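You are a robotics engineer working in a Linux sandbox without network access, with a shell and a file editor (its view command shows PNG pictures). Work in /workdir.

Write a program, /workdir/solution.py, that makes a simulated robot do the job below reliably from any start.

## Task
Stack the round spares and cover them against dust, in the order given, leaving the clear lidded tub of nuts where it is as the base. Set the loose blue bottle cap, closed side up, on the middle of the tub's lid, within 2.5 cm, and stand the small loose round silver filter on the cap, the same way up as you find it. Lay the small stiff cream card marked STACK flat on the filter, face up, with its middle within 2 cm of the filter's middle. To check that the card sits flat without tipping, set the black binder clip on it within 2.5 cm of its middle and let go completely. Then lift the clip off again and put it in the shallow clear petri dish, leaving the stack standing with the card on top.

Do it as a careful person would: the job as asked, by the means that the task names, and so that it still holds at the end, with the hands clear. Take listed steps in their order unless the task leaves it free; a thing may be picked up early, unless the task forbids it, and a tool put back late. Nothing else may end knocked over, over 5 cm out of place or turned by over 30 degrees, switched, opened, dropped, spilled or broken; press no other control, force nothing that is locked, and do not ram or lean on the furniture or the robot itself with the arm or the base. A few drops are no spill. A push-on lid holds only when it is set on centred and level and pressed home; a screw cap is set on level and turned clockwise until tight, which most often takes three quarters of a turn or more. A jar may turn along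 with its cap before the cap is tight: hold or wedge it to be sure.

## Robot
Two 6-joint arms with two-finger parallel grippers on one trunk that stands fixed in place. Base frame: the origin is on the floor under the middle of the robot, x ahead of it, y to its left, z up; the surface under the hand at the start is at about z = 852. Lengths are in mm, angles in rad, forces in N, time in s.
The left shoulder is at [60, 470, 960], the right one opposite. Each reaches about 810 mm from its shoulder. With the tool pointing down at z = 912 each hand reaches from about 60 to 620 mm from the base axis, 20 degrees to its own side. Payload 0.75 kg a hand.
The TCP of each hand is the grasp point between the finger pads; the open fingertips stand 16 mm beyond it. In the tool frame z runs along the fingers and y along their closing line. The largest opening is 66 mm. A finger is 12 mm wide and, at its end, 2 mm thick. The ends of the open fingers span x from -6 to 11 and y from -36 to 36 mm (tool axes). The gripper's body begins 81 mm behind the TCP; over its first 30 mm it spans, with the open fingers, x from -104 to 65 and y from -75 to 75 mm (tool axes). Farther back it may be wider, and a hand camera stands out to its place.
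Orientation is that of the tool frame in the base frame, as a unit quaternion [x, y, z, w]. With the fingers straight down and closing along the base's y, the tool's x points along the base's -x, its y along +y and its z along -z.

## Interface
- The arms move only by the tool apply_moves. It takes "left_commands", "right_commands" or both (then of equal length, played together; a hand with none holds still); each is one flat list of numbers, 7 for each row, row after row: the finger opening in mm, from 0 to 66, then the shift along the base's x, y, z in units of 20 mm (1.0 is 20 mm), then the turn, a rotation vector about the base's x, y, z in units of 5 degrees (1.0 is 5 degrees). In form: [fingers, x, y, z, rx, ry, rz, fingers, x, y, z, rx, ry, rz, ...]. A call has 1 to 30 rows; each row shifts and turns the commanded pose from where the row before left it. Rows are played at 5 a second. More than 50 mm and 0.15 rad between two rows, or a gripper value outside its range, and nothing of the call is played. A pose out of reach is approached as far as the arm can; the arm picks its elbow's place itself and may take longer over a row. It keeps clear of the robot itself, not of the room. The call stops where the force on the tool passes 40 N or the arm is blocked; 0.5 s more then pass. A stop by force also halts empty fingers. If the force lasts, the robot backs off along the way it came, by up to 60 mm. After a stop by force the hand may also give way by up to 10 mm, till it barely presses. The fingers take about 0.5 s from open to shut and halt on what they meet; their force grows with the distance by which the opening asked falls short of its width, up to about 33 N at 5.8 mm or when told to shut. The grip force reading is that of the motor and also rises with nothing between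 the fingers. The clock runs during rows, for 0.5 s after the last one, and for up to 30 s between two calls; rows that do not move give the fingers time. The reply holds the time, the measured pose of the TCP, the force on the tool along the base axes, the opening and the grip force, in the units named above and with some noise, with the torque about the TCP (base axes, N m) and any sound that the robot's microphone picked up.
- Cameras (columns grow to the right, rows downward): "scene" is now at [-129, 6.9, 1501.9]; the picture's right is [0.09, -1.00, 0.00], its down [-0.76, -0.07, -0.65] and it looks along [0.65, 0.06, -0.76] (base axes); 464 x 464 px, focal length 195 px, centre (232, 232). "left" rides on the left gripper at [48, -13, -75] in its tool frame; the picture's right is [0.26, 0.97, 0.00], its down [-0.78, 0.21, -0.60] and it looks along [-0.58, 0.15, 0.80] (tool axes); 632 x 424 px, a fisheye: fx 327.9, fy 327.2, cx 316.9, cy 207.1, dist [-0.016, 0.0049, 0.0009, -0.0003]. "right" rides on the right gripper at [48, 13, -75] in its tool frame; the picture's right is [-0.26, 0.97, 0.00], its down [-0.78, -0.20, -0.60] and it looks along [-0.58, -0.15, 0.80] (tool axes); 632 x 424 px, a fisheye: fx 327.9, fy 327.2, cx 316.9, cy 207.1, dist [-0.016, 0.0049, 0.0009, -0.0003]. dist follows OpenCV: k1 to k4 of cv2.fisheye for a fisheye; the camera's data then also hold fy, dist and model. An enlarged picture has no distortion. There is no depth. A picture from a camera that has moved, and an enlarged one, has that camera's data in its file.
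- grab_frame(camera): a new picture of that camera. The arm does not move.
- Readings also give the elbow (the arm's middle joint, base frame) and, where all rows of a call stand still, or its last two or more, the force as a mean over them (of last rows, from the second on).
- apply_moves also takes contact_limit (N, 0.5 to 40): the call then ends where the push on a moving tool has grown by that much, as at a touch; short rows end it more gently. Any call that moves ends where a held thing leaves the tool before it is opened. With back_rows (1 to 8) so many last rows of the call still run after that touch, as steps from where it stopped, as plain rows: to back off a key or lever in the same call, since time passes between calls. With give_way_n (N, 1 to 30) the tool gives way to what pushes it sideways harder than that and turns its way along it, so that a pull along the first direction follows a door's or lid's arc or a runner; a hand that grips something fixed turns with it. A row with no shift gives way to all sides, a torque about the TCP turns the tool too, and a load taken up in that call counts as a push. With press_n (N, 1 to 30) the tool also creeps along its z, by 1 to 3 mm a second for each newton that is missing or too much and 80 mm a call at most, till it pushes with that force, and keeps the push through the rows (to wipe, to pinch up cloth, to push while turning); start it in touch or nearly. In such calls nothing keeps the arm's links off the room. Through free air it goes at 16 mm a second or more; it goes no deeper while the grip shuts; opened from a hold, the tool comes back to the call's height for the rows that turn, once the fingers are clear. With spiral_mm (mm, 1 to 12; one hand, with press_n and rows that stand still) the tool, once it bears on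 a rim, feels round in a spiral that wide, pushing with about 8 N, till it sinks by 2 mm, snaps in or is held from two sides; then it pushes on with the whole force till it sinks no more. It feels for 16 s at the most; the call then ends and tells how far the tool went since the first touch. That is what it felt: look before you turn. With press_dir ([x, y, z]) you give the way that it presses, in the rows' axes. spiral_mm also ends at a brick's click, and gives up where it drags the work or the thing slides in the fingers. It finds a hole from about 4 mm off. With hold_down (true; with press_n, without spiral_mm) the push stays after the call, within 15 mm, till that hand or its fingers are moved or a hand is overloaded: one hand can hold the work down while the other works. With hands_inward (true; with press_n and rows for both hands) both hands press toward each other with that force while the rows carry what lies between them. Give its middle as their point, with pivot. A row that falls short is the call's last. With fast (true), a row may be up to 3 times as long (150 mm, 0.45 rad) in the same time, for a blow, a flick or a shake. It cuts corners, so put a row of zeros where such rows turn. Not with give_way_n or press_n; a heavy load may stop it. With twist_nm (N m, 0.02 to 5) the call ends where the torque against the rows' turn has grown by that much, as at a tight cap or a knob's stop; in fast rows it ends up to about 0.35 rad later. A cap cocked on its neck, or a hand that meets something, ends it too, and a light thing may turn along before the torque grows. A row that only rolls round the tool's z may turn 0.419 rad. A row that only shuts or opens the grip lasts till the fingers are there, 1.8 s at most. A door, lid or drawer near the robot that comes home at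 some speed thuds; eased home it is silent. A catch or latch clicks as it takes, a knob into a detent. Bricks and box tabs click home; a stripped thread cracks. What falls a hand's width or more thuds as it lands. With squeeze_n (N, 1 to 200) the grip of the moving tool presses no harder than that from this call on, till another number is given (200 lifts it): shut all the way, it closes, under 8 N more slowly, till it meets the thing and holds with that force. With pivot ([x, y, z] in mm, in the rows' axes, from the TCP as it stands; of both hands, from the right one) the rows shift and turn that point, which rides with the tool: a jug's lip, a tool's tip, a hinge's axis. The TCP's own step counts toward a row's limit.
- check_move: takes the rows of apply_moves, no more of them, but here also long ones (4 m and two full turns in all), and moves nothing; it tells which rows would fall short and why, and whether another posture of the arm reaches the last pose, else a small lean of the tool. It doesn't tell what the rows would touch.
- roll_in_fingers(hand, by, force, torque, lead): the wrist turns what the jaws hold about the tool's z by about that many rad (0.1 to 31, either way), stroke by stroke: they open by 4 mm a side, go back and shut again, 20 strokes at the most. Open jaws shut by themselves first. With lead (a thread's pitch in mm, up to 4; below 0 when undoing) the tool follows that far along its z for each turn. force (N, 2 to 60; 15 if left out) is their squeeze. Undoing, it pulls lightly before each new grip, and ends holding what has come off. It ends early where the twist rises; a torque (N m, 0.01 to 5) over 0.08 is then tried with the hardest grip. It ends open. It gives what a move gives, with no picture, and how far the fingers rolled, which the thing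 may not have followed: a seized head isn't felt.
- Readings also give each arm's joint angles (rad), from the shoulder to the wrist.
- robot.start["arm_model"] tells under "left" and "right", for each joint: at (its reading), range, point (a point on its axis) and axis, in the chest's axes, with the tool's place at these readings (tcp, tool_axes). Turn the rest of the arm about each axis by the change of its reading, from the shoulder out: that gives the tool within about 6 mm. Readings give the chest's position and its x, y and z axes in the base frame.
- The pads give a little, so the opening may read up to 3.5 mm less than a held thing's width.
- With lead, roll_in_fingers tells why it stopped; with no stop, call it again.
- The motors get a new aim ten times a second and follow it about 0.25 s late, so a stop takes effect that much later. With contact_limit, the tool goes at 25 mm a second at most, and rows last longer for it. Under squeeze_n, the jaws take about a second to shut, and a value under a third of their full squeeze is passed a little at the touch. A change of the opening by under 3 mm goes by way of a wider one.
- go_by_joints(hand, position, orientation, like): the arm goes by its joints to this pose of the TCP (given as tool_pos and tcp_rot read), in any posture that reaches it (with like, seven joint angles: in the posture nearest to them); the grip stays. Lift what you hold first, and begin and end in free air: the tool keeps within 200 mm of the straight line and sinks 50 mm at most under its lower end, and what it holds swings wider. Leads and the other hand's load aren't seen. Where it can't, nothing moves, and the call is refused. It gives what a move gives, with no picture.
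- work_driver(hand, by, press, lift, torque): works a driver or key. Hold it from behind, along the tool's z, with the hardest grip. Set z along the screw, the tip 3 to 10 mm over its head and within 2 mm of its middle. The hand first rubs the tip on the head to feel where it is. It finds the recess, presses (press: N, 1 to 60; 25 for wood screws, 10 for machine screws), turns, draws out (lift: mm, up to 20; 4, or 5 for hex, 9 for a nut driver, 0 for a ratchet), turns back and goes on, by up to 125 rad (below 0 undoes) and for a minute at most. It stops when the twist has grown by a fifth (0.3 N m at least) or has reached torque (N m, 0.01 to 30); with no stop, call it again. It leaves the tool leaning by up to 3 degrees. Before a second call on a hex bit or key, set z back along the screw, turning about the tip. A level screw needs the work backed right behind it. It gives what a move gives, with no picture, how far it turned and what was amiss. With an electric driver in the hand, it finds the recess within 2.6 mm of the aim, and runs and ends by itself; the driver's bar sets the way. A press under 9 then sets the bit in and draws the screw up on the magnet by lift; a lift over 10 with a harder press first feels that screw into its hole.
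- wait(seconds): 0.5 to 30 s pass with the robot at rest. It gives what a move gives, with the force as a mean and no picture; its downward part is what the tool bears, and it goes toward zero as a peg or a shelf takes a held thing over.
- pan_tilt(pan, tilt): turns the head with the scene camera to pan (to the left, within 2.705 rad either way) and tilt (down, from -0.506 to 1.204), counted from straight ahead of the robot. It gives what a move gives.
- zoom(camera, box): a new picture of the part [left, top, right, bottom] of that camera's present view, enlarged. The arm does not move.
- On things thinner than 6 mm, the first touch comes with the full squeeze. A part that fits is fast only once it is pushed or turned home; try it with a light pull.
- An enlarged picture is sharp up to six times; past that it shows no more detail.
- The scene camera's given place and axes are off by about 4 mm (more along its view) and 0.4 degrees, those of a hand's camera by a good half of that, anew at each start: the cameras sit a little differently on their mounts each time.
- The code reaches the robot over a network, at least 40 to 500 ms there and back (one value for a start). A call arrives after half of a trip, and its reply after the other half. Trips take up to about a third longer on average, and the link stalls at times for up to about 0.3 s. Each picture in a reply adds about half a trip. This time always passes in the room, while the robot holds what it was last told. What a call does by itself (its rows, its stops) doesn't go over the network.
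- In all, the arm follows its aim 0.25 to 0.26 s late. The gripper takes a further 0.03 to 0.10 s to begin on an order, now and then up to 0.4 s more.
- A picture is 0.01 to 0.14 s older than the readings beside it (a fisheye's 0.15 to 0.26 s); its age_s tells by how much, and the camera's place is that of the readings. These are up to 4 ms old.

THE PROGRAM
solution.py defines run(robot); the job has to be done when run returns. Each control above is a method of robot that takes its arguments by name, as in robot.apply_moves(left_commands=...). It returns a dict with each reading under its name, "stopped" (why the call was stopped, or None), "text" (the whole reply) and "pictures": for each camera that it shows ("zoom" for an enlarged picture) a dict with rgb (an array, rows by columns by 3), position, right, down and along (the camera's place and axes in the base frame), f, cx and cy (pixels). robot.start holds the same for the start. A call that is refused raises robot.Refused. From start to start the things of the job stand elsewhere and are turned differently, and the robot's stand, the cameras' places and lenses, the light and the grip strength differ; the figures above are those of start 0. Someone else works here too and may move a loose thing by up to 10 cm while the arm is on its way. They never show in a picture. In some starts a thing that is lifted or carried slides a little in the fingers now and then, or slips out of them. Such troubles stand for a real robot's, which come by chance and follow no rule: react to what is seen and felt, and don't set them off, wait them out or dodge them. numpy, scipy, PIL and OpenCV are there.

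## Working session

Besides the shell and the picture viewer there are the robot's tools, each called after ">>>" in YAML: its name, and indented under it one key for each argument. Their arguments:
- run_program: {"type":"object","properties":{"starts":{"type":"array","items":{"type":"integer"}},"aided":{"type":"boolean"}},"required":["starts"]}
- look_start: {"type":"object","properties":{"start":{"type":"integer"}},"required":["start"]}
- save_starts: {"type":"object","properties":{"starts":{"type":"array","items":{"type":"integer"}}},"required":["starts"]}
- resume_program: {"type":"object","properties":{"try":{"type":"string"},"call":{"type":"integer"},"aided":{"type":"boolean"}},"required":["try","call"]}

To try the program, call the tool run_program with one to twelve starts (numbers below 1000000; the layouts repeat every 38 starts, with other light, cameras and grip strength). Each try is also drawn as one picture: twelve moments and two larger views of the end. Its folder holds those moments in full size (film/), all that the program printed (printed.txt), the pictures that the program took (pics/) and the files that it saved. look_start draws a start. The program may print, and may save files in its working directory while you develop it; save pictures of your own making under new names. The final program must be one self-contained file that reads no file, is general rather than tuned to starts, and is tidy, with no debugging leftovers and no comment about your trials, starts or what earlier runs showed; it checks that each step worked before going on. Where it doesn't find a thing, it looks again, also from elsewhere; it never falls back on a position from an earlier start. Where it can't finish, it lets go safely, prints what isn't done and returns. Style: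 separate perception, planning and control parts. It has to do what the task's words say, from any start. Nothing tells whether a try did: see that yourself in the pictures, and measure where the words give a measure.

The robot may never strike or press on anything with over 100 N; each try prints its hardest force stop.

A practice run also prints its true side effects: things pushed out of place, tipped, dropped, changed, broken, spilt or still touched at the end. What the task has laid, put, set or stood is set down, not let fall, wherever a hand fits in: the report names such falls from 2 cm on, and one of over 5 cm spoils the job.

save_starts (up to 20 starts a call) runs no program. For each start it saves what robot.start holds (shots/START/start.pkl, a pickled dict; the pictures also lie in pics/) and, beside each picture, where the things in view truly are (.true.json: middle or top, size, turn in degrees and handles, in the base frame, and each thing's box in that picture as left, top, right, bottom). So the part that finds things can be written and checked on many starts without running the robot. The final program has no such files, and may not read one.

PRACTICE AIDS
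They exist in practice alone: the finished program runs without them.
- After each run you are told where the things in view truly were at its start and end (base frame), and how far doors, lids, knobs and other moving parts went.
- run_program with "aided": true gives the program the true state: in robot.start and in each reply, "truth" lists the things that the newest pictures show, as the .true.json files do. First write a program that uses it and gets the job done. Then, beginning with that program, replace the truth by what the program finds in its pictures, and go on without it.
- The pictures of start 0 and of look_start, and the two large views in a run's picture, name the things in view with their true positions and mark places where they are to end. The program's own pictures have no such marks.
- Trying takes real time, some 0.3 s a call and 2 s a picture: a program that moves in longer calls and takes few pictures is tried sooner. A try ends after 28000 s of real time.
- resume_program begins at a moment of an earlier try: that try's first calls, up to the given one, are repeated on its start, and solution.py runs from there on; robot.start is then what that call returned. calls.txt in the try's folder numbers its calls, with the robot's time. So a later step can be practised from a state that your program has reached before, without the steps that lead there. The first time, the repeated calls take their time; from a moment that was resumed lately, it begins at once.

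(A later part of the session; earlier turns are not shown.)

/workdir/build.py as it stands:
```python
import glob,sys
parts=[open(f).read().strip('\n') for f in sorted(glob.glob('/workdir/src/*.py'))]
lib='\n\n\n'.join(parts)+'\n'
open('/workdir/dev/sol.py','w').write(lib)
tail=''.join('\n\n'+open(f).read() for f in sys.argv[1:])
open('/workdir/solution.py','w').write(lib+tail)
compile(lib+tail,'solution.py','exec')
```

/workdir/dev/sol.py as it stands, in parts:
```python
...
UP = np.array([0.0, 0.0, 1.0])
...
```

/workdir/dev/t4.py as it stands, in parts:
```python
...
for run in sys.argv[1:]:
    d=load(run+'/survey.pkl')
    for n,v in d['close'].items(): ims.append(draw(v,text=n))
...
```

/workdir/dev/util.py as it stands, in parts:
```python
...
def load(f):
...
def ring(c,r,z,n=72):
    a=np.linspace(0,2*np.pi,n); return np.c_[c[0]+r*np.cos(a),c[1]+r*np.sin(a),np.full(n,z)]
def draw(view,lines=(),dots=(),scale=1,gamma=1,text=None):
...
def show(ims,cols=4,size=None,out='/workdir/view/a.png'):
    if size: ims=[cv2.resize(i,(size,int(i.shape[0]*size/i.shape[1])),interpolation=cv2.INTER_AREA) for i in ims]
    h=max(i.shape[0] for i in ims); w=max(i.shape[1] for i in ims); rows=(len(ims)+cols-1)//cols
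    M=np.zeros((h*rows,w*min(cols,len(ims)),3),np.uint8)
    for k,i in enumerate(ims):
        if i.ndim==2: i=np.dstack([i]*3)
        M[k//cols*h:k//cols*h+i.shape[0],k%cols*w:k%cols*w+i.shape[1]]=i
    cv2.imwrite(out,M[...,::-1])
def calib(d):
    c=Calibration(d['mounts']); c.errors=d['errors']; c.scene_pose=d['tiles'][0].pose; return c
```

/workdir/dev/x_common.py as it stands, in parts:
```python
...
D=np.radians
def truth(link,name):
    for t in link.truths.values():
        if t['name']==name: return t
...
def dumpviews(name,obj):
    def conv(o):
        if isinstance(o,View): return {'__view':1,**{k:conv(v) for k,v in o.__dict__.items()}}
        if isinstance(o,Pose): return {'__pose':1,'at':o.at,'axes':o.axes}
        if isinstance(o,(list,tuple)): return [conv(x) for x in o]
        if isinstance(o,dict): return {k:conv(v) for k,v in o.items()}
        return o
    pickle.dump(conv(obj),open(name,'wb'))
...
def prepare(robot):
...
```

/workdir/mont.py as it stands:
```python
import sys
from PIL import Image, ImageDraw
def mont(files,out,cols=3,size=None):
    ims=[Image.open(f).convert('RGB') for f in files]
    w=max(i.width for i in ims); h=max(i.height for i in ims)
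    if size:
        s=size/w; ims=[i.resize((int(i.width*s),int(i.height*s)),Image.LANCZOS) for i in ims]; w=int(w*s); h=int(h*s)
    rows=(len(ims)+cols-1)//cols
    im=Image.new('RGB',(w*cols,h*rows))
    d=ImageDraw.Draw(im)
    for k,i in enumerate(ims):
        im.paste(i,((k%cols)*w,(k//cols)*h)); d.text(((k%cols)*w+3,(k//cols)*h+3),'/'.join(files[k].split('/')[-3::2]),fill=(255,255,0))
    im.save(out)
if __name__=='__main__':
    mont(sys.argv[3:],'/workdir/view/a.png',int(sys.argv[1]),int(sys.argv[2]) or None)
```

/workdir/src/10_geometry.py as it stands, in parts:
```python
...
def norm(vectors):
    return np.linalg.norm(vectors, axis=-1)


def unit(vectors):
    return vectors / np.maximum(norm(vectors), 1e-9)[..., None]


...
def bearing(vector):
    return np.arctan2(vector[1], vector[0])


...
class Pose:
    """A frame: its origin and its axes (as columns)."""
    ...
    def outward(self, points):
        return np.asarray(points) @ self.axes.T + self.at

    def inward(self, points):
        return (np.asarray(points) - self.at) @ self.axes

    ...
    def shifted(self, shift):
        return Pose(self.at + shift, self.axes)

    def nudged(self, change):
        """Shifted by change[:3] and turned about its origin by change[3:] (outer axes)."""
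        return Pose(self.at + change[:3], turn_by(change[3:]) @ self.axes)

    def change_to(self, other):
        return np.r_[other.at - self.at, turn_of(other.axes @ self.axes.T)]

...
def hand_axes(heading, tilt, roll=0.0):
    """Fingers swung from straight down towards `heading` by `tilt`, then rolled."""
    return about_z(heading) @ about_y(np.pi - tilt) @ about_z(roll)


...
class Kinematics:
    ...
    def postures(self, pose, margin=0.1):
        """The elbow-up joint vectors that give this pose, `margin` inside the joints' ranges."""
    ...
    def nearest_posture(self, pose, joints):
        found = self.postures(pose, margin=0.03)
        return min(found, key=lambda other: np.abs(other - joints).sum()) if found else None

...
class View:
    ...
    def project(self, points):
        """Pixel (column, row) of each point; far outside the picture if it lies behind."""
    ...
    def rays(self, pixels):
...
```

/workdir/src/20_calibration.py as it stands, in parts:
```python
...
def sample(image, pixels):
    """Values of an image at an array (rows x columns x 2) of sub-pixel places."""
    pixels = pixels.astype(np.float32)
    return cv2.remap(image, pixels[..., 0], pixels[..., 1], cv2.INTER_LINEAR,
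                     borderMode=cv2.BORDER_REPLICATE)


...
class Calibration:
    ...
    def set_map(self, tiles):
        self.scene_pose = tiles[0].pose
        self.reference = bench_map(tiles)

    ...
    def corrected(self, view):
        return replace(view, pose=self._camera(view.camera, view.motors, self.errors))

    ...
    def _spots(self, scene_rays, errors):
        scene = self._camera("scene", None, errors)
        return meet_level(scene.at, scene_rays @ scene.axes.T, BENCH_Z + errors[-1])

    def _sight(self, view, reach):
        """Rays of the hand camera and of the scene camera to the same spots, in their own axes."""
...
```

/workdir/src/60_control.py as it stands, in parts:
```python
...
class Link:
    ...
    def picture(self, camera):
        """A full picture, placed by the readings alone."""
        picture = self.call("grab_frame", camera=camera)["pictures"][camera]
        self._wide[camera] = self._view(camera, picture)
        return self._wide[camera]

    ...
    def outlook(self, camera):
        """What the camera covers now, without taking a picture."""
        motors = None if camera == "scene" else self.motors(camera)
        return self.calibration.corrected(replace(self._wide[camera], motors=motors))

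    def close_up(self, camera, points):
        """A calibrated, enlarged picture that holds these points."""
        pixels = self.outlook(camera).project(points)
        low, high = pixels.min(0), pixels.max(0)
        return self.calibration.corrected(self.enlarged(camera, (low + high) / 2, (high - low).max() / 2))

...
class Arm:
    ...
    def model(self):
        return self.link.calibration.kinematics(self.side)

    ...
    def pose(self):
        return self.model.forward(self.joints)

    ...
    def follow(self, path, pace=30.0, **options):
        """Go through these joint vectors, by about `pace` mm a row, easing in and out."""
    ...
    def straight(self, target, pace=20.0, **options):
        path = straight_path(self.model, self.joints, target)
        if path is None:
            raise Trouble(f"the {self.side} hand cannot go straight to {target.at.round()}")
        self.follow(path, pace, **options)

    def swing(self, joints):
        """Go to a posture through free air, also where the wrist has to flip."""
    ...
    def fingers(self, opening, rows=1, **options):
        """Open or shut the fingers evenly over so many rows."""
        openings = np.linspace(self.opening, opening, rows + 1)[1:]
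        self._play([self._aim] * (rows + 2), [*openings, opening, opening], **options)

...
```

View /workdir/view/a.png

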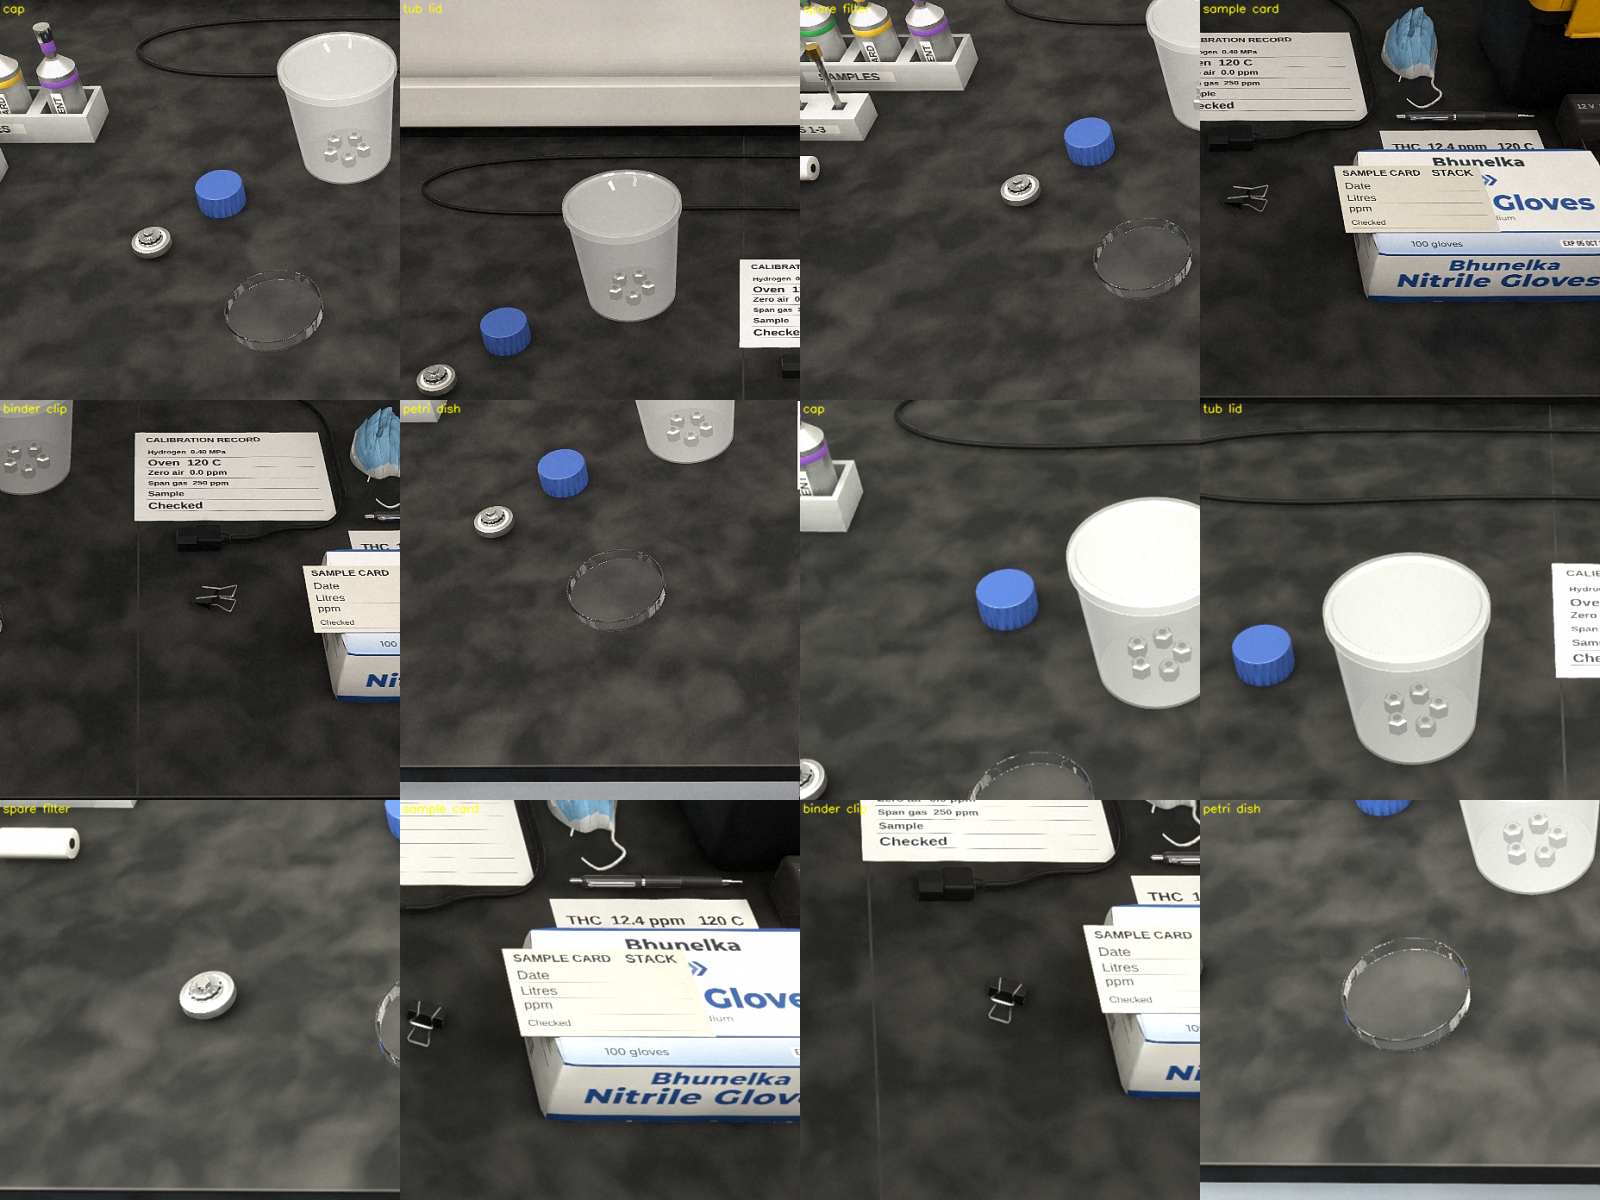

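```bash
cd /workdir && python3 mont.py 3 632 runs/004_start0/pics/071_zoom.png runs/004_start0/pics/075_zoom.png runs/004_start0/pics/080_zoom.png; cat runs/004_start0/pics/071_zoom.json | head -c 900; echo; grep -n "" runs/004_start0/calls.txt | sed -n 66,82p | cut -c1-200
```

```text
{"position": [-125.6, 4.2, 1506.9], "right": [0.0511, -0.9987, 0.0], "down": [-0.7167, -0.0367, -0.6964], "along": [0.6955, 0.0356, -0.7177], "f": 821.6, "cx": 420.1, "cy": 351.0, "age_s": 0.036}
```

View /workdir/view/a.png

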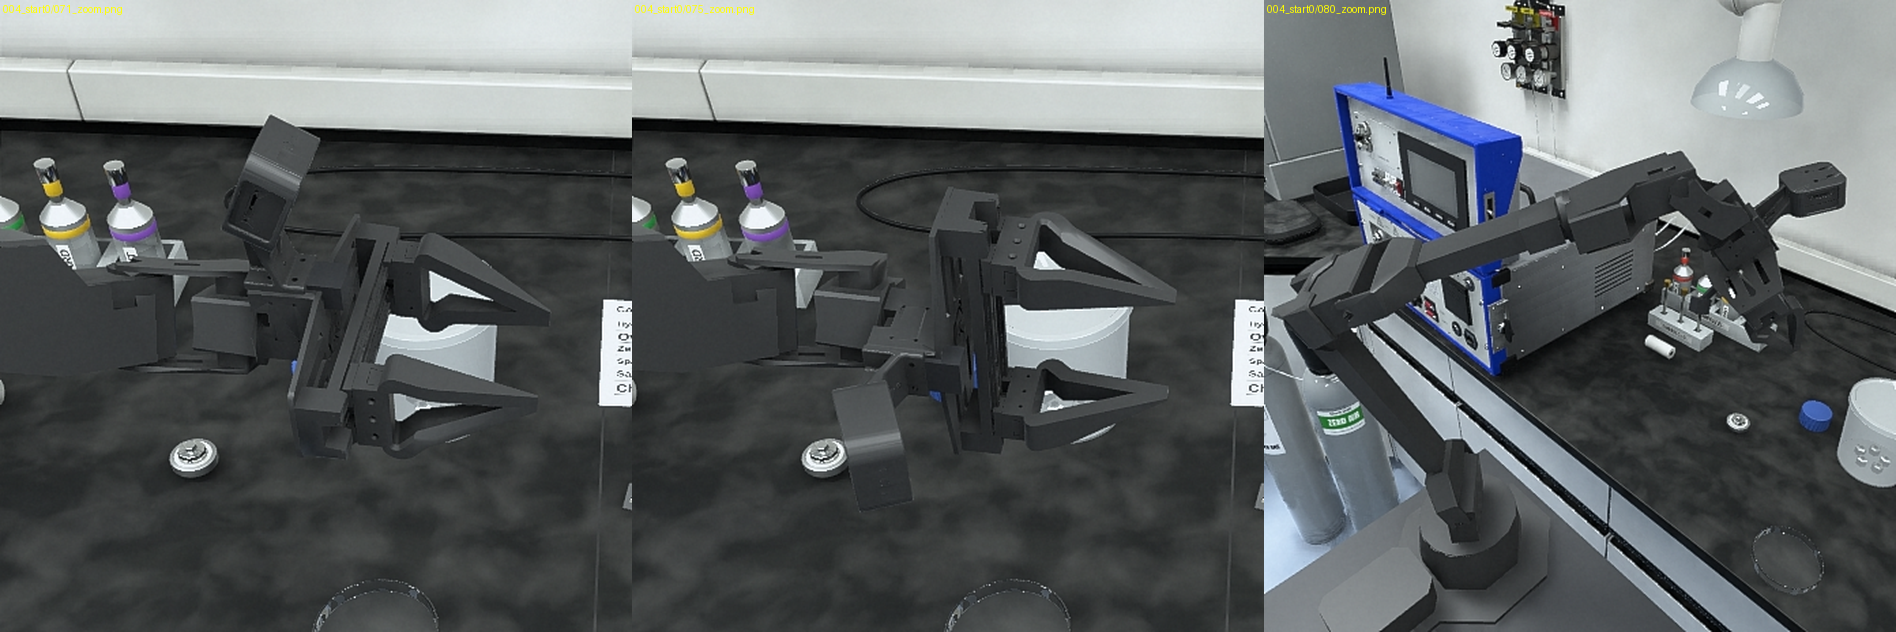

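```bash
cd /workdir && cat > dev/x2.py <<'E'
def run(robot):
    link,arms,park,tiles,views=prepare(robot); cal=link.calibration
    L,R=arms['left'],arms['right']
    out={'errors':cal.errors,'mounts':cal.mounts,'tiles':tiles,'hand':[],'near':[]}
    sc=link.outlook('scene').pose.at
    at=np.array([400.,20,1130]); d=unit(sc-at); z=unit(np.array([0,-1.,0])-d*(-d[1]))
    for x in (np.cross(d,z),d):
        if x[2]>0.1 and x is not d: x=-x
        T=Pose(at,np.array([x,np.cross(z,x),z]).T)
        qs=L.model.postures(T)
        if not qs: print('no',x); continue
        L.swing(min(qs,key=lambda q:np.abs(q-L.joints).sum()))
        for op in (66,26):
            L.fingers(op)
            p=L.pose
            out['hand'].append([p,op,link.close_up('scene',p.outward([[0,0,20],[0,0,-140],[100,100,-60],[-100,-100,-60]]))])
        L.fingers(66)
    L.swing(park['left'])
    for n,arm,hs in(('spare filter',L,(0,)),('binder clip',R,(0,-35,35)),('cap',L,(0,))):
        c=np.array(truth(link,n)['centre'])
        for dh in hs:
            h=bearing(c-arm.model.shoulder)+D(dh)
            for tilt,back,up in((10,70,0),(45,40,8)):
                ax=hand_axes(h,D(tilt)); T=Pose(c-ax[:,2]*back+[0,0,up],ax)
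                if n!='spare filter' and tilt==45 and arm is R: T=T.shifted([0,0,75])
                q=arm.model.nearest_posture(T,arm.joints)
                if q is None: print('unreach',n,dh,tilt); continue
                q2=arm.model.nearest_posture(T.shifted([0,0,60]),arm.joints)
                if q2 is not None and arm.pose.at[2]>1050: arm.follow([q2],40)
                arm.follow([q],15)
                out['near'].append([n,arm.pose,cal.corrected(link.picture(arm.side)),link.close_up(arm.side,c+28*np.r_[np.eye(3),-np.eye(3)])])
        arm.straight(arm.pose.shifted([-20,0,90])); arm.follow([park[arm.side]],40)
    out['truth']=link.truths
    dumpviews('survey.pkl',out)
E
python3 build.py dev/x_common.py dev/x2.py
```

```text
(no output)
```

>>> run_program:
  starts: [0]
  aided: true

```text
start 0: the program ran to its end; ended at 192 s after 96 calls; force stops 0; side effects: none; picture: runs/008_start0/film.png
truly, at the start (base frame, mm): cap middle [600.0, 250.0, 865.0], turned -90.0 degrees; tub lid middle [581.0, 148.0, 973.0], turned 81.0 degrees; spare filter middle [495.0, 333.0, 863.0], turned -175.0 degrees; sample card middle [420.0, -205.0, 918.0], turned -90.0 degrees; binder clip middle [483.0, -32.0, 858.0], turned 76.0 degrees; weighing dish top [333.0, 158.0, 856.0], turned -134.0 degrees; petri dish middle [333.0, 158.0, 859.0], turned -134.0 degrees; box of nitrile gloves middle [420.0, -270.0, 885.0], turned -90.0 degrees; clip jaw middle [483.0, -31.0, 864.0], turned to -0.0 degrees (shut 0.0, open 35.0); tub of tube nuts middle [581.0, 148.0, 911.0], turned 81.0 degrees; mains connector middle [554.0, -61.0, 860.0], turned 0.0 degrees; result slip middle [547.0, -290.0, 852.0], its own corners [[522.0, -210.0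, 852.0], [522.0, -370.0, 852.0], [572.0, -370.0, 853.0], [572.0, -210.0, 852.0]], 100% lying open; tool drawer middle [443.0, 220.0, 719.0], slid to 0.0 (shut 0.0, open 360.0); pen middle [587.0, -300.0, 857.0], turned -90.0 degrees
truly, at the end (base frame, mm): cap middle [600.0, 250.0, 865.0], turned -90.0 degrees; tub lid middle [582.0, 132.0, 973.0], turned 80.0 degrees; spare filter middle [495.0, 333.0, 863.0], turned -175.0 degrees; sample card middle [420.0, -205.0, 918.0], turned -90.0 degrees; weighing dish top [333.0, 158.0, 856.0], turned -134.0 degrees; left toolbox latch middle [582.0, -389.0, 991.0], turned to -0.0 degrees (shut 0.0, open 100.0); box of nitrile gloves middle [420.0, -270.0, 885.0], turned -90.0 degrees; right lid latch middle [298.0, 685.0, 978.0], turned to 90.0 degrees (shut 0.0, open 90.0); petri dish middle [333.0, 158.0, 859.0], turned -134.0 degrees
truly, parts that move: clip jaw turns from 0 (shut) to 35 (open) degrees: -0 at the start, -0 to -0 on the way, -0 at the end; tool drawer slides from 0 (shut) to 360 (open) mm: 0 at the start, 0 to 0 on the way, 0 at the end; right lid latch turns from 0 (shut) to 90 (open) degrees: 90 at the start, 90 to 90 on the way, 90 at the end; left toolbox latch turns from 0 (shut) to 100 (open) degrees: -0 at the start, -0 to -0 on the way, -0 at the end
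left [ 0.45 -0.03  0.05 -2.21 -1.18 -1.82] [2.1  0.91 1.15] [ 0.06  0.   -0.01] [-4.78 -1.03 -1.21] misfit px 0.35
right [-0.39 -0.09  0.37  2.22 -0.08 -0.08] [ 0.07  1.42 -0.01] [ 0.01  0.07 -0.02] [ 5.07 -1.54  3.43] misfit px 0.32
scene [-0.03  0.28  2.98] [-0.57  0.53 -0.01] bench -0.36592885562910743
```

```bash
cd /workdir/dev && cat > t5.py <<'E'
from util import *
d=load(sys.argv[1]+'/survey.pkl'); ims=[]
for p,op,v in d['hand']:
    k=0 if abs(unit(v.pose.at-p.at)@p.axes[:,1])>.7 else 1
    zs=np.arange(-220,40,1/3.); us=np.arange(130,-130,-1/3.)
    G=np.zeros((len(us),len(zs),3)); G[...,k]=us[:,None]; G[...,2]=zs[None]
    im=sample(v.rgb,v.project(p.outward(G))); im=(255*(im/255.)**.6).astype(np.uint8)
    for z in range(-220,40,20):
        j=int((z+220)*3); im[::6,j]=(255,0,0); cv2.putText(im,str(z),(j+1,12),0,.4,(255,255,0),1)
    for u in range(-120,130,20):
        i=int((130-u)*3); im[i,::6]=(255,0,0); cv2.putText(im,'xy'[k]+str(u),(2,i-2),0,.4,(255,255,0),1)
    ims.append(im); print(p.inward(v.pose.at))
show(ims,2)
E
python3 t5.py ../runs/008_start0
```

```text
[  -2.82 -651.95   -2.27]
[  -1.36 -652.48   -3.05]
[653.46   0.24  -3.64]
[653.75   0.62  -4.14]
```

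View /workdir/view/a.png

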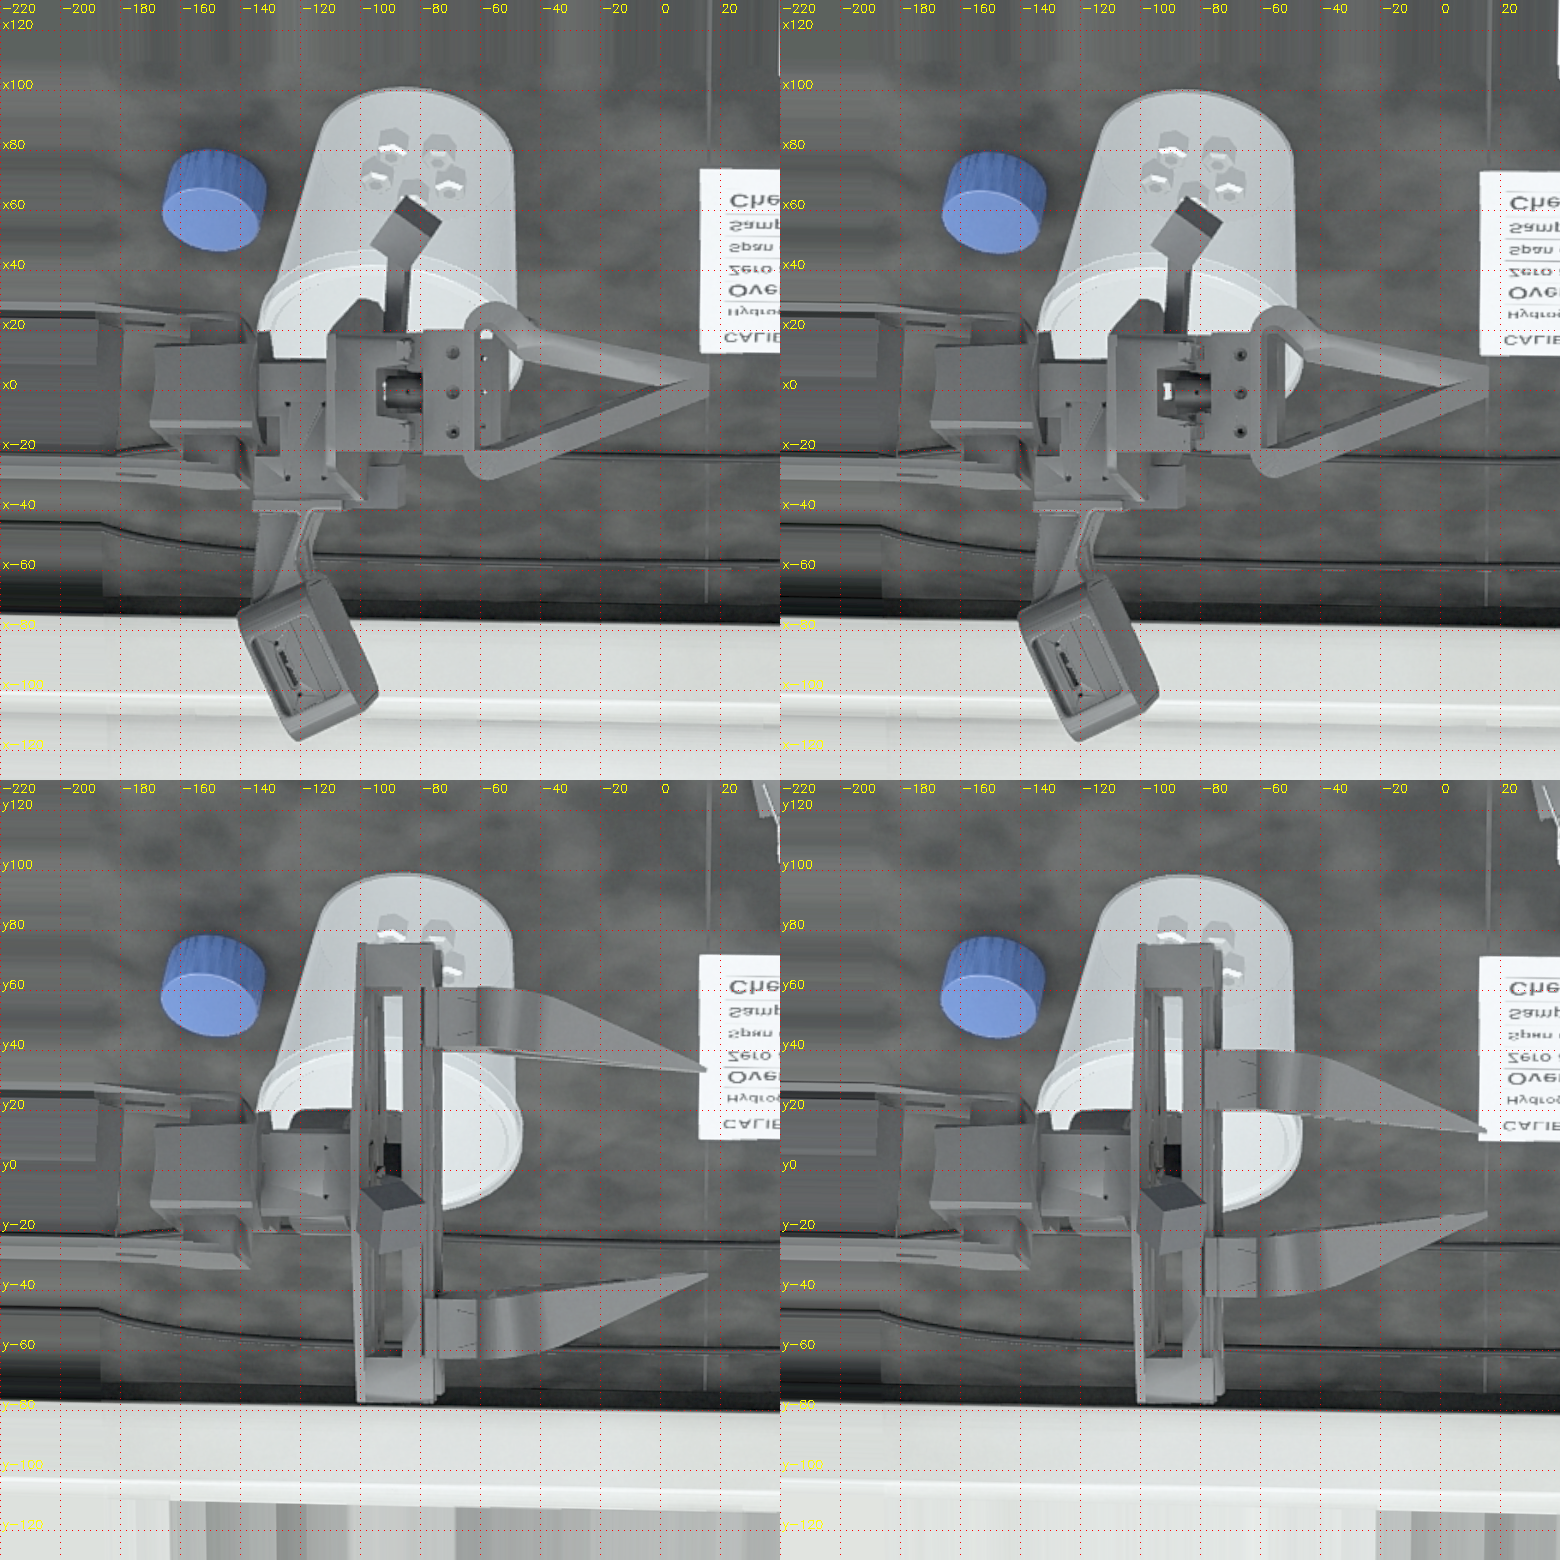

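```bash
cd /workdir/dev && cat > t6.py <<'E'
from util import *
d=load(sys.argv[1]+'/survey.pkl'); ims=[]
for n,p,w,v in d['near']:
    ims.append(draw(v,gamma=.7,text=n+str(v.pose.at.round()))); print(n,v.rgb.shape,v.focal)
for k in(0,1,-2,-1): ims.append(draw(d['near'][k][2]))
show(ims,4,size=450)
E
python3 t6.py ../runs/008_start0
```

```text
spare filter (632, 632, 3) [1509.7 1509.7]
spare filter (632, 632, 3) [1342.1 1342.1]
binder clip (632, 632, 3) [1670.1 1670.1]
binder clip (632, 632, 3) [1431.7 1431.7]
binder clip (632, 632, 3) [1498.5 1498.5]
binder clip (632, 632, 3) [1356.3 1356.3]
binder clip (632, 632, 3) [1637.3 1637.3]
binder clip (632, 632, 3) [1447.9 1447.9]
cap (632, 632, 3) [1498.5 1498.5]
cap (632, 632, 3) [1388.2 1388.2]
```

View /workdir/view/a.png

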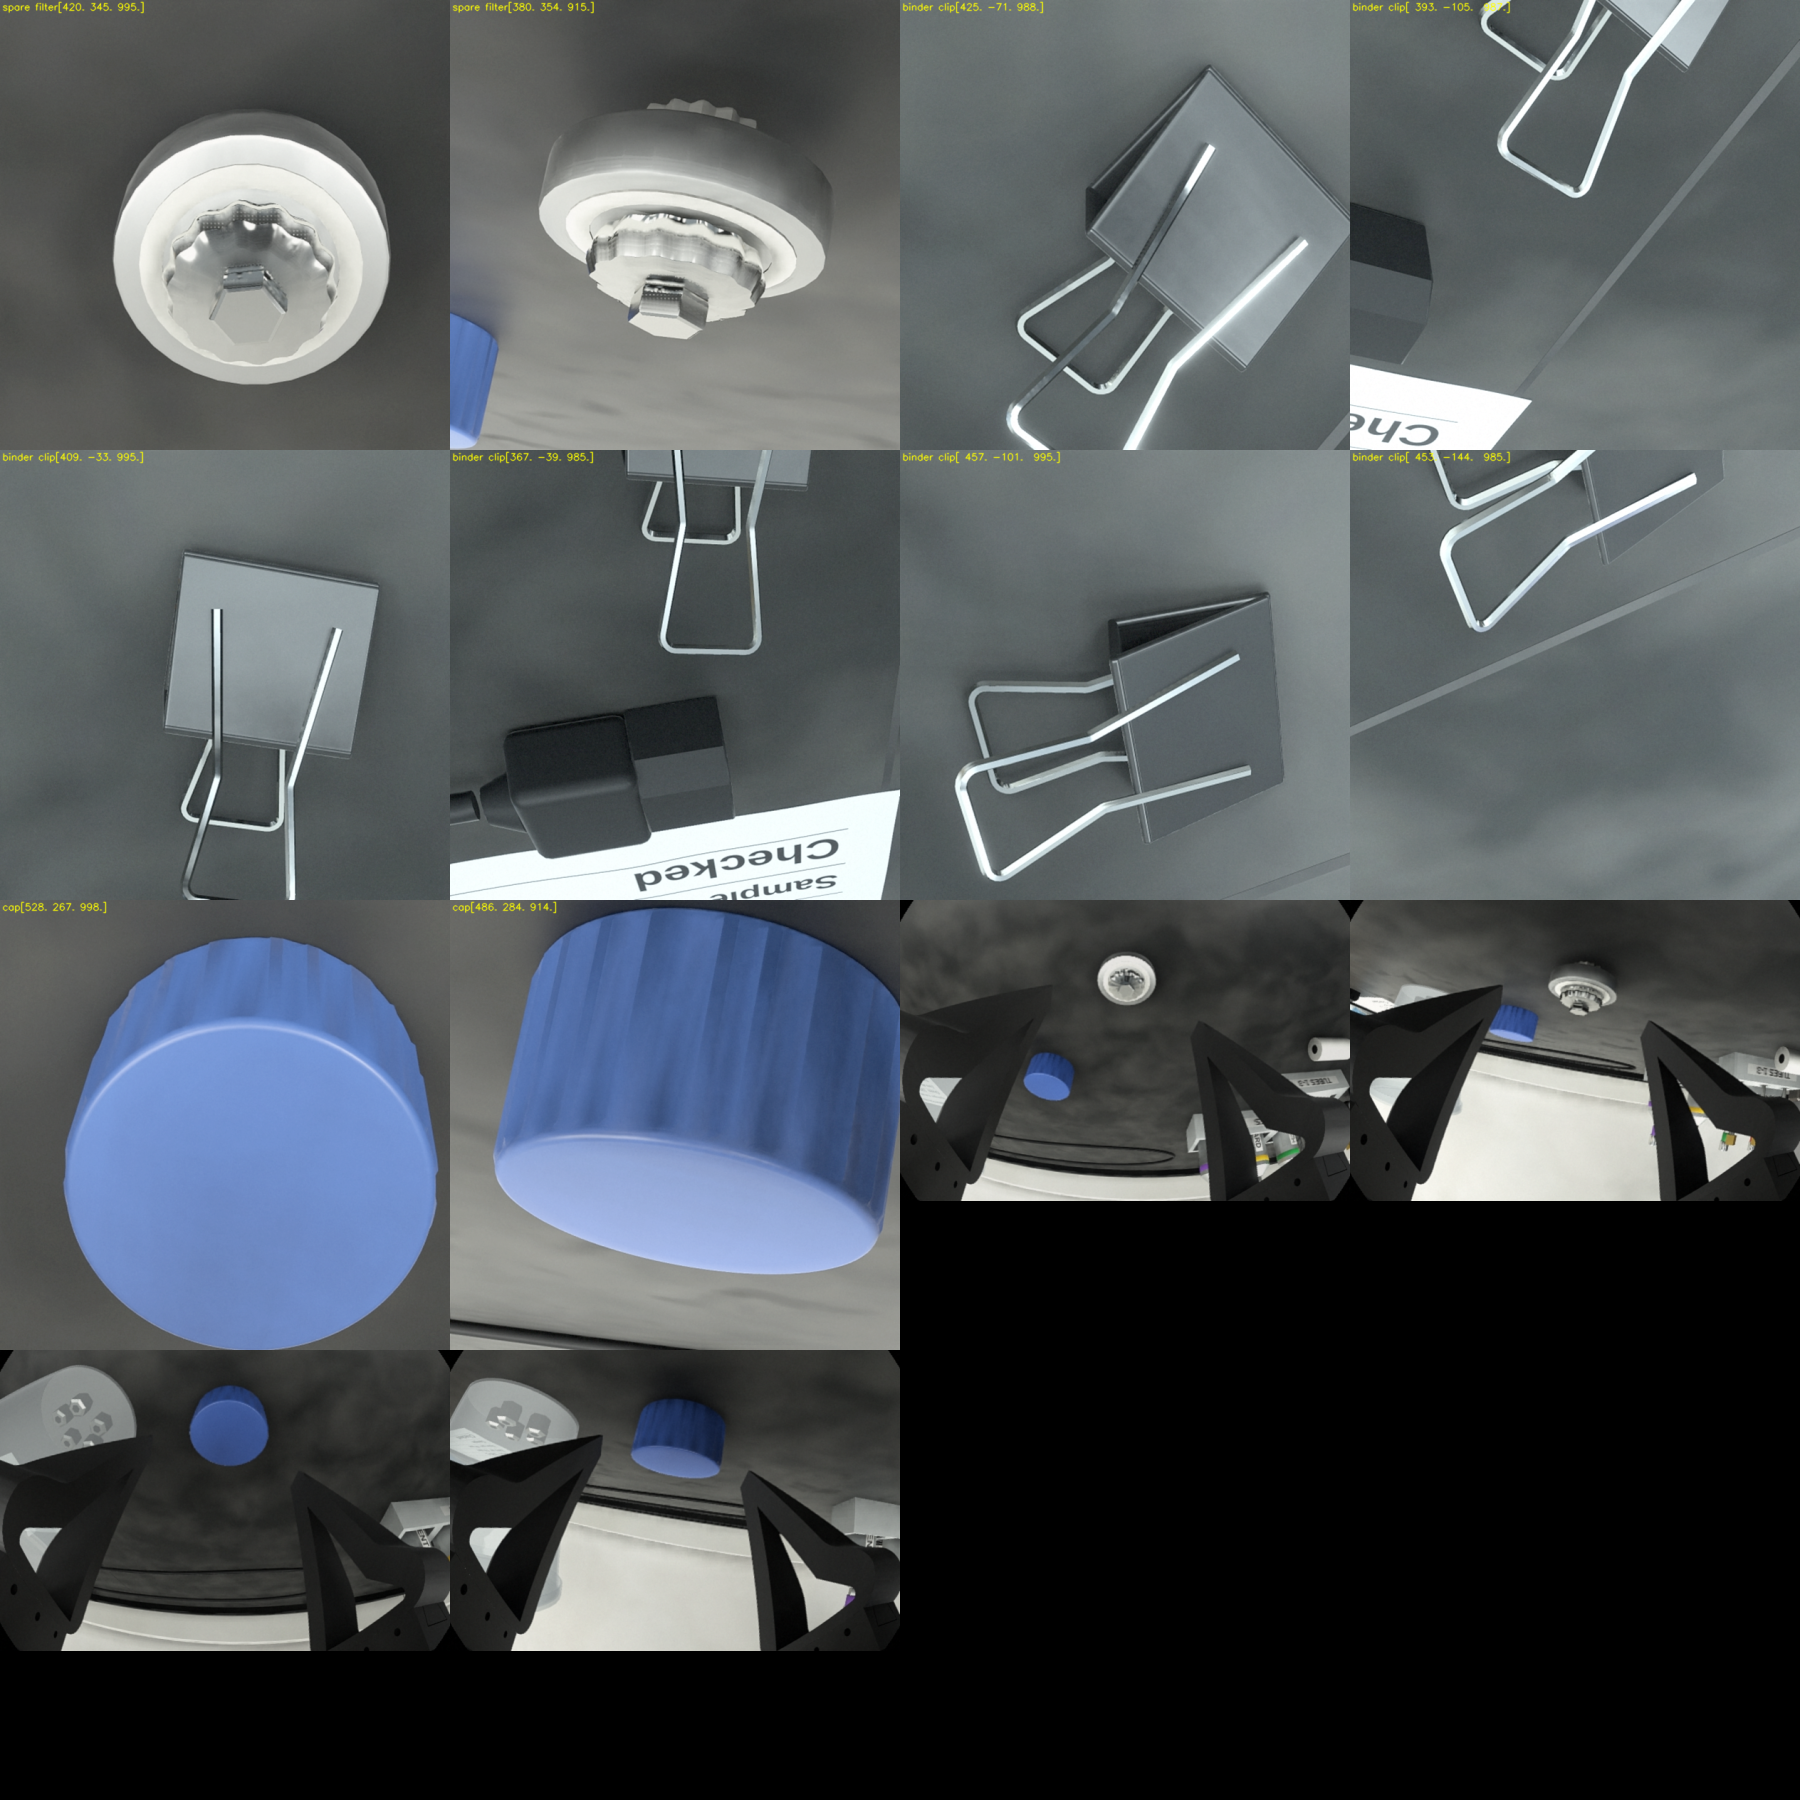

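```bash
cd /workdir/dev && cat > t7.py <<'E'
from util import *
d=load('../runs/008_start0/survey.pkl'); N=[x[3] for x in d['near']]
def tri(obs):
    A=np.zeros((3,3)); b=np.zeros(3); R=[]
    for k,(u,v) in obs.items():
        px=np.array([u-450*(k%4),v-450*(k//4)])*632/450.; r=N[k].rays(px); M=np.eye(3)-np.outer(r,r); A+=M; b+=M@N[k].pose.at; R.append((M,N[k].pose.at))
    p=np.linalg.solve(A,b); return p,max(norm(M@(p-o)) for M,o in R)
C={'mouthA':{2:(1210,67),4:(185,550),6:(1270,594)},'mouthB':{4:(378,585),6:(1284,781)},'spineA':{2:(1087,232),4:(165,725),6:(1112,660)},'spineB':{2:(1245,368),4:(350,755),6:(1148,842)},
'spineAlow':{2:(1087,192),6:(1110,622)},'wireA':{2:(1212,147),4:(217,610),6:(1238,656)},'wireB':{2:(1304,241),4:(338,630),6:(1250,770)},'neckA':{2:(1116,312),4:(218,778),6:(1092,738)},'neckB':{2:(1176,363),4:(291,788),6:(1108,806)},
'endA':{2:(1008,417),4:(184,897),6:(957,773),5:(661,652)},'endB':{6:(992,883),5:(760,652)},'lowA':{2:(1017,327),4:(182,817),6:(970,690),5:(643,538)},'lowB':{2:(1103,394),4:(281,830),6:(1003,795),5:(739,542)}}
P={k:tri(o) for k,o in C.items()}
o=(P['spineA'][0]+P['spineB'][0])/2; y=unit((P['spineB'][0]-P['spineA'][0])*[1,1,0]); F=Pose(np.r_[o[:2],852],np.array([np.cross(y,UP),y,UP]).T); print(F.at,np.degrees(F.yaw))
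for k,(p,e) in P.items(): print(k,F.inward(p),'%.1f'%e)
top,e=tri({0:(250,318),1:(667,323)}); print(top,e)
ims=[]
for k in(0,1): ims.append(draw(N[k],[ring(top,18.5,864.5),ring(top,18.5,856.5),ring(top,11,870),ring(top,11,852),ring(top,4.7,874)],gamma=.7))
c=[600,250]
for k in(8,9): ims.append(draw(N[k],[ring(c,23.5,878),ring(c,23.5,852)],gamma=.7))
show(ims,2)
E
python3 t7.py
```

```text
[483.5  -28.18 852.  ] -12.904356587687788
mouthA [-19.59 -12.6    2.99] 0.6
mouthB [-19.17  12.86   3.67] 0.4
spineA [ -0.   -12.69  12.07] 0.4
spineB [-0.   12.69 12.91] 0.6
spineAlow [ -0.18 -13.12   2.96] 0.3
wireA [-14.76  -7.89   7.7 ] 0.6
wireB [-14.51   8.     7.62] 0.7
neckA [ 3.95 -5.18 15.98] 0.8
neckB [ 4.08  4.76 15.75] 1.0
endA [19.14 -7.94 23.52] 0.7
endB [19.31  7.76 23.39] 0.6
lowA [19.08 -7.75  3.59] 0.7
lowB [19.04  7.55  3.69] 0.7
[494.75 335.92 876.6 ] 0.8606163687977312
```

View /workdir/view/a.png

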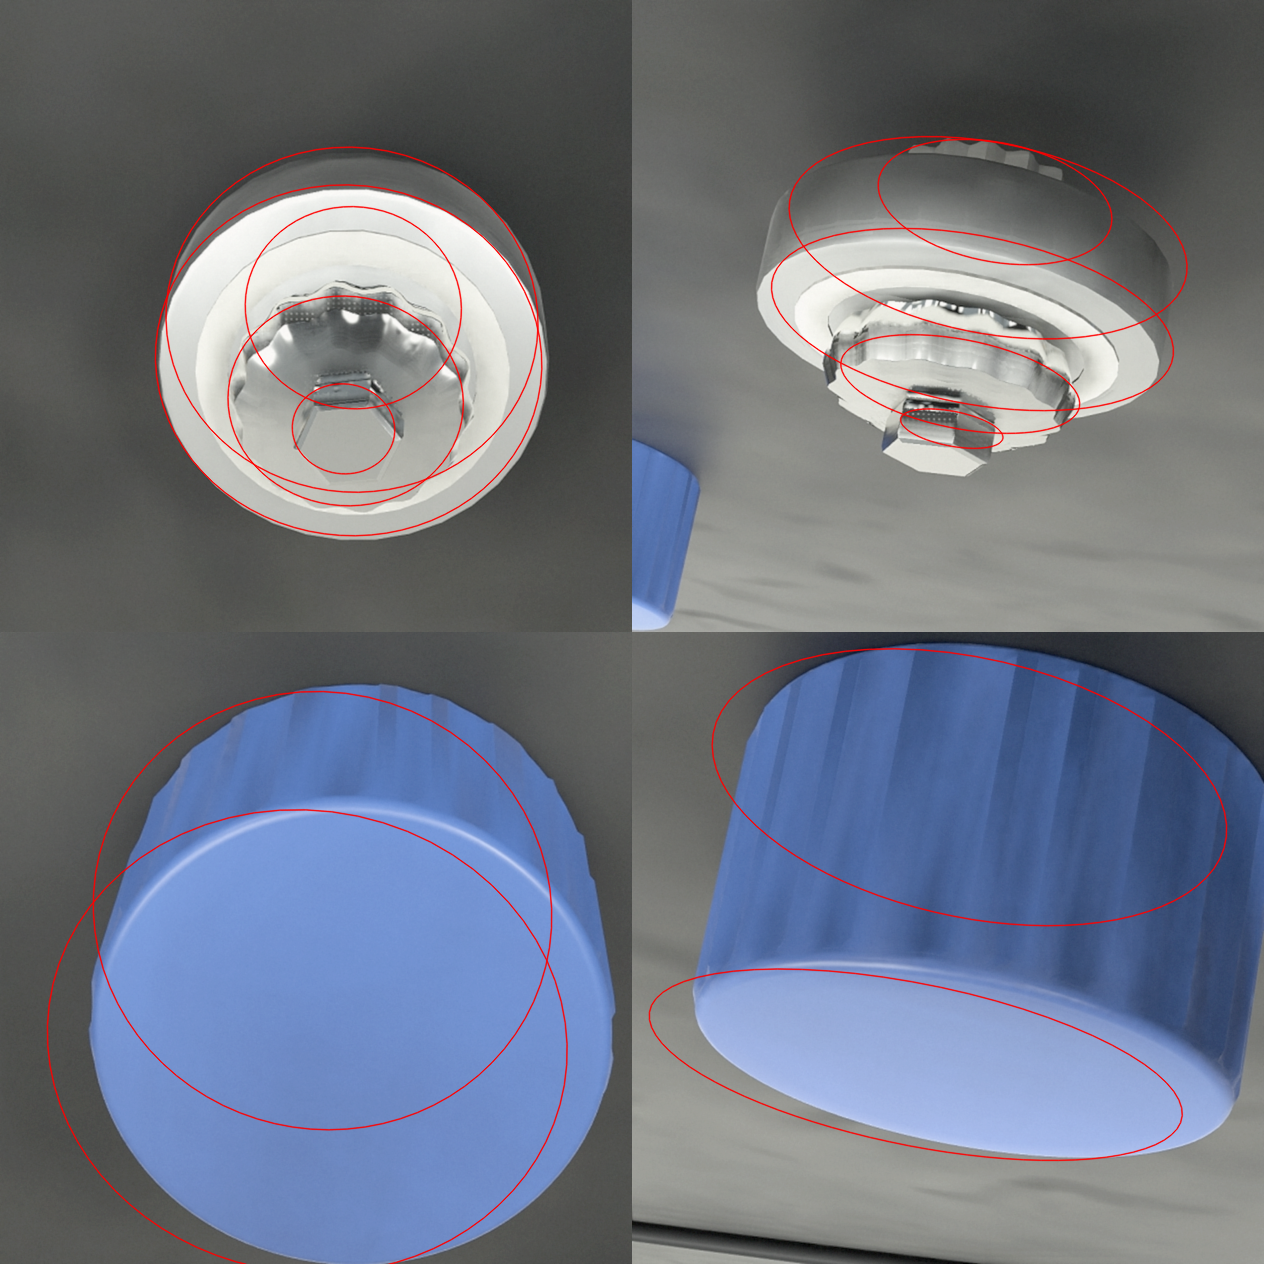

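```bash
cd /workdir/dev && cat >> util.py <<'E'
def free_pose(cal,v):
    v=cal.corrected(v); p0=v.pose
    for reach in (8,3,3):
        s=cal._sight(v,reach)
        if s is None: return None
        own,sr=s; P=cal._spots(sr,cal.errors)
        r=least_squares(lambda x:(unit(v.pose.nudged(x).inward(P))-own).ravel()/.002,np.zeros(6),loss='soft_l1',x_scale=[1,1,1,.005,.005,.005])
        v=replace(v,pose=v.pose.nudged(r.x))
    return p0.change_to(v.pose),len(own),np.sqrt(np.diag(np.linalg.inv(r.jac.T@r.jac)))*np.std(r.fun)
E
cat > t8.py <<'E'
from util import *
d=load(sys.argv[1]+'/survey.pkl'); cal=calib(d); cal.set_map(d['tiles'])
for n,p,w,v in d['near']:
    r=free_pose(cal,w)
    print(n,w.pose.at.round(),w.motors, (w.motors-v.motors)*1000, None if r is None else (r[0][:3],np.degrees(r[0][3:]),r[1],r[2][:3]))
E
python3 t8.py ../runs/008_start0
```

```text
spare filter [420. 345. 995.] [0.29 0.25 1.68 0.04 1.06 0.03] [-0.06 -0.06 -0.26 -0.03 -0.07 -0.  ] (array([ 0.02, -0.38,  0.07]), array([ 0.02,  0.01, -0.05]), 120, array([0.09, 0.18, 0.1 ]))
spare filter [380. 354. 915.] [0.3  0.07 2.29 0.06 0.01 0.01] [ 0.03  0.02 -0.01 -0.01  0.03 -0.01] (array([ 1.05, -1.12,  3.28]), array([0.72, 1.19, 0.57]), 65, array([0.21, 0.38, 0.36]))
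binder clip [425. -71. 988.] [ 0.82  0.85  0.71 -0.03  1.41  0.  ] [ 0.1   0.08 -0.12  0.02 -0.1   0.03] (array([ 0.16, -0.54, -0.04]), array([ 0.06,  0.14, -0.17]), 120, array([0.2 , 0.3 , 0.24]))
binder clip [ 393. -105.  987.] [ 0.82  0.35  1.6  -0.04  0.4  -0.  ] [ 0.11  0.14 -0.17  0.   -0.03  0.01] (array([ 0.11, -0.1 , -0.99]), array([ 0.13, -0.1 , -0.13]), 120, array([0.13, 0.11, 0.18]))
binder clip [409. -33. 996.] [ 0.86  0.87  0.64 -0.14  1.48  0.66] [ 0.01 -0.14  0.25  0.02  0.29  0.02] (array([-0.03, -0.75, -0.26]), array([-0.07,  0.03,  0.1 ]), 120, array([0.1 , 0.21, 0.15]))
binder clip [367. -39. 985.] [ 1.03  0.49  1.39 -0.82  0.84  1.24] [-0.01 -0.01  0.    0.02  0.05  0.04] (array([-0.68, -0.89, -1.56]), array([ 0.13, -0.26, -0.16]), 120, array([0.14, 0.22, 0.18]))
binder clip [ 457. -101.  995.] [ 0.77  0.88  0.63  0.06  1.49 -0.66] [ 0.01  0.    0.02 -0.01  0.04 -0.04] (array([ 0.83, -0.74, -1.1 ]), array([ 0.2 , -0.04,  0.1 ]), 120, array([0.32, 0.12, 0.19]))
binder clip [ 453. -144.  985.] [ 0.61  0.49  1.38  0.73  0.84 -1.22] [ 0.16  0.23 -0.1   0.02 -0.13 -0.05] (array([ 1.3 , -0.79, -1.5 ]), array([ 0.45, -0.03,  0.16]), 120, array([0.2 , 0.13, 0.19]))
cap [528. 267. 998.] [0.37 0.72 0.9  0.04 1.37 0.03] [ 0.01 -0.01 -0.01 -0.03 -0.03 -0.02] (array([-0.12, -0.67, -0.43]), array([ 0.11, -0.05,  0.06]), 120, array([0.16, 0.15, 0.26]))
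cap [487. 284. 914.] [0.37 0.4  1.78 0.03 0.2  0.04] [-0.07  0.33 -0.2   0.01 -0.09  0.01] (array([ 1.83, -2.97, -0.61]), array([1.57, 0.59, 0.93]), 45, array([0.28, 0.42, 0.38]))
```

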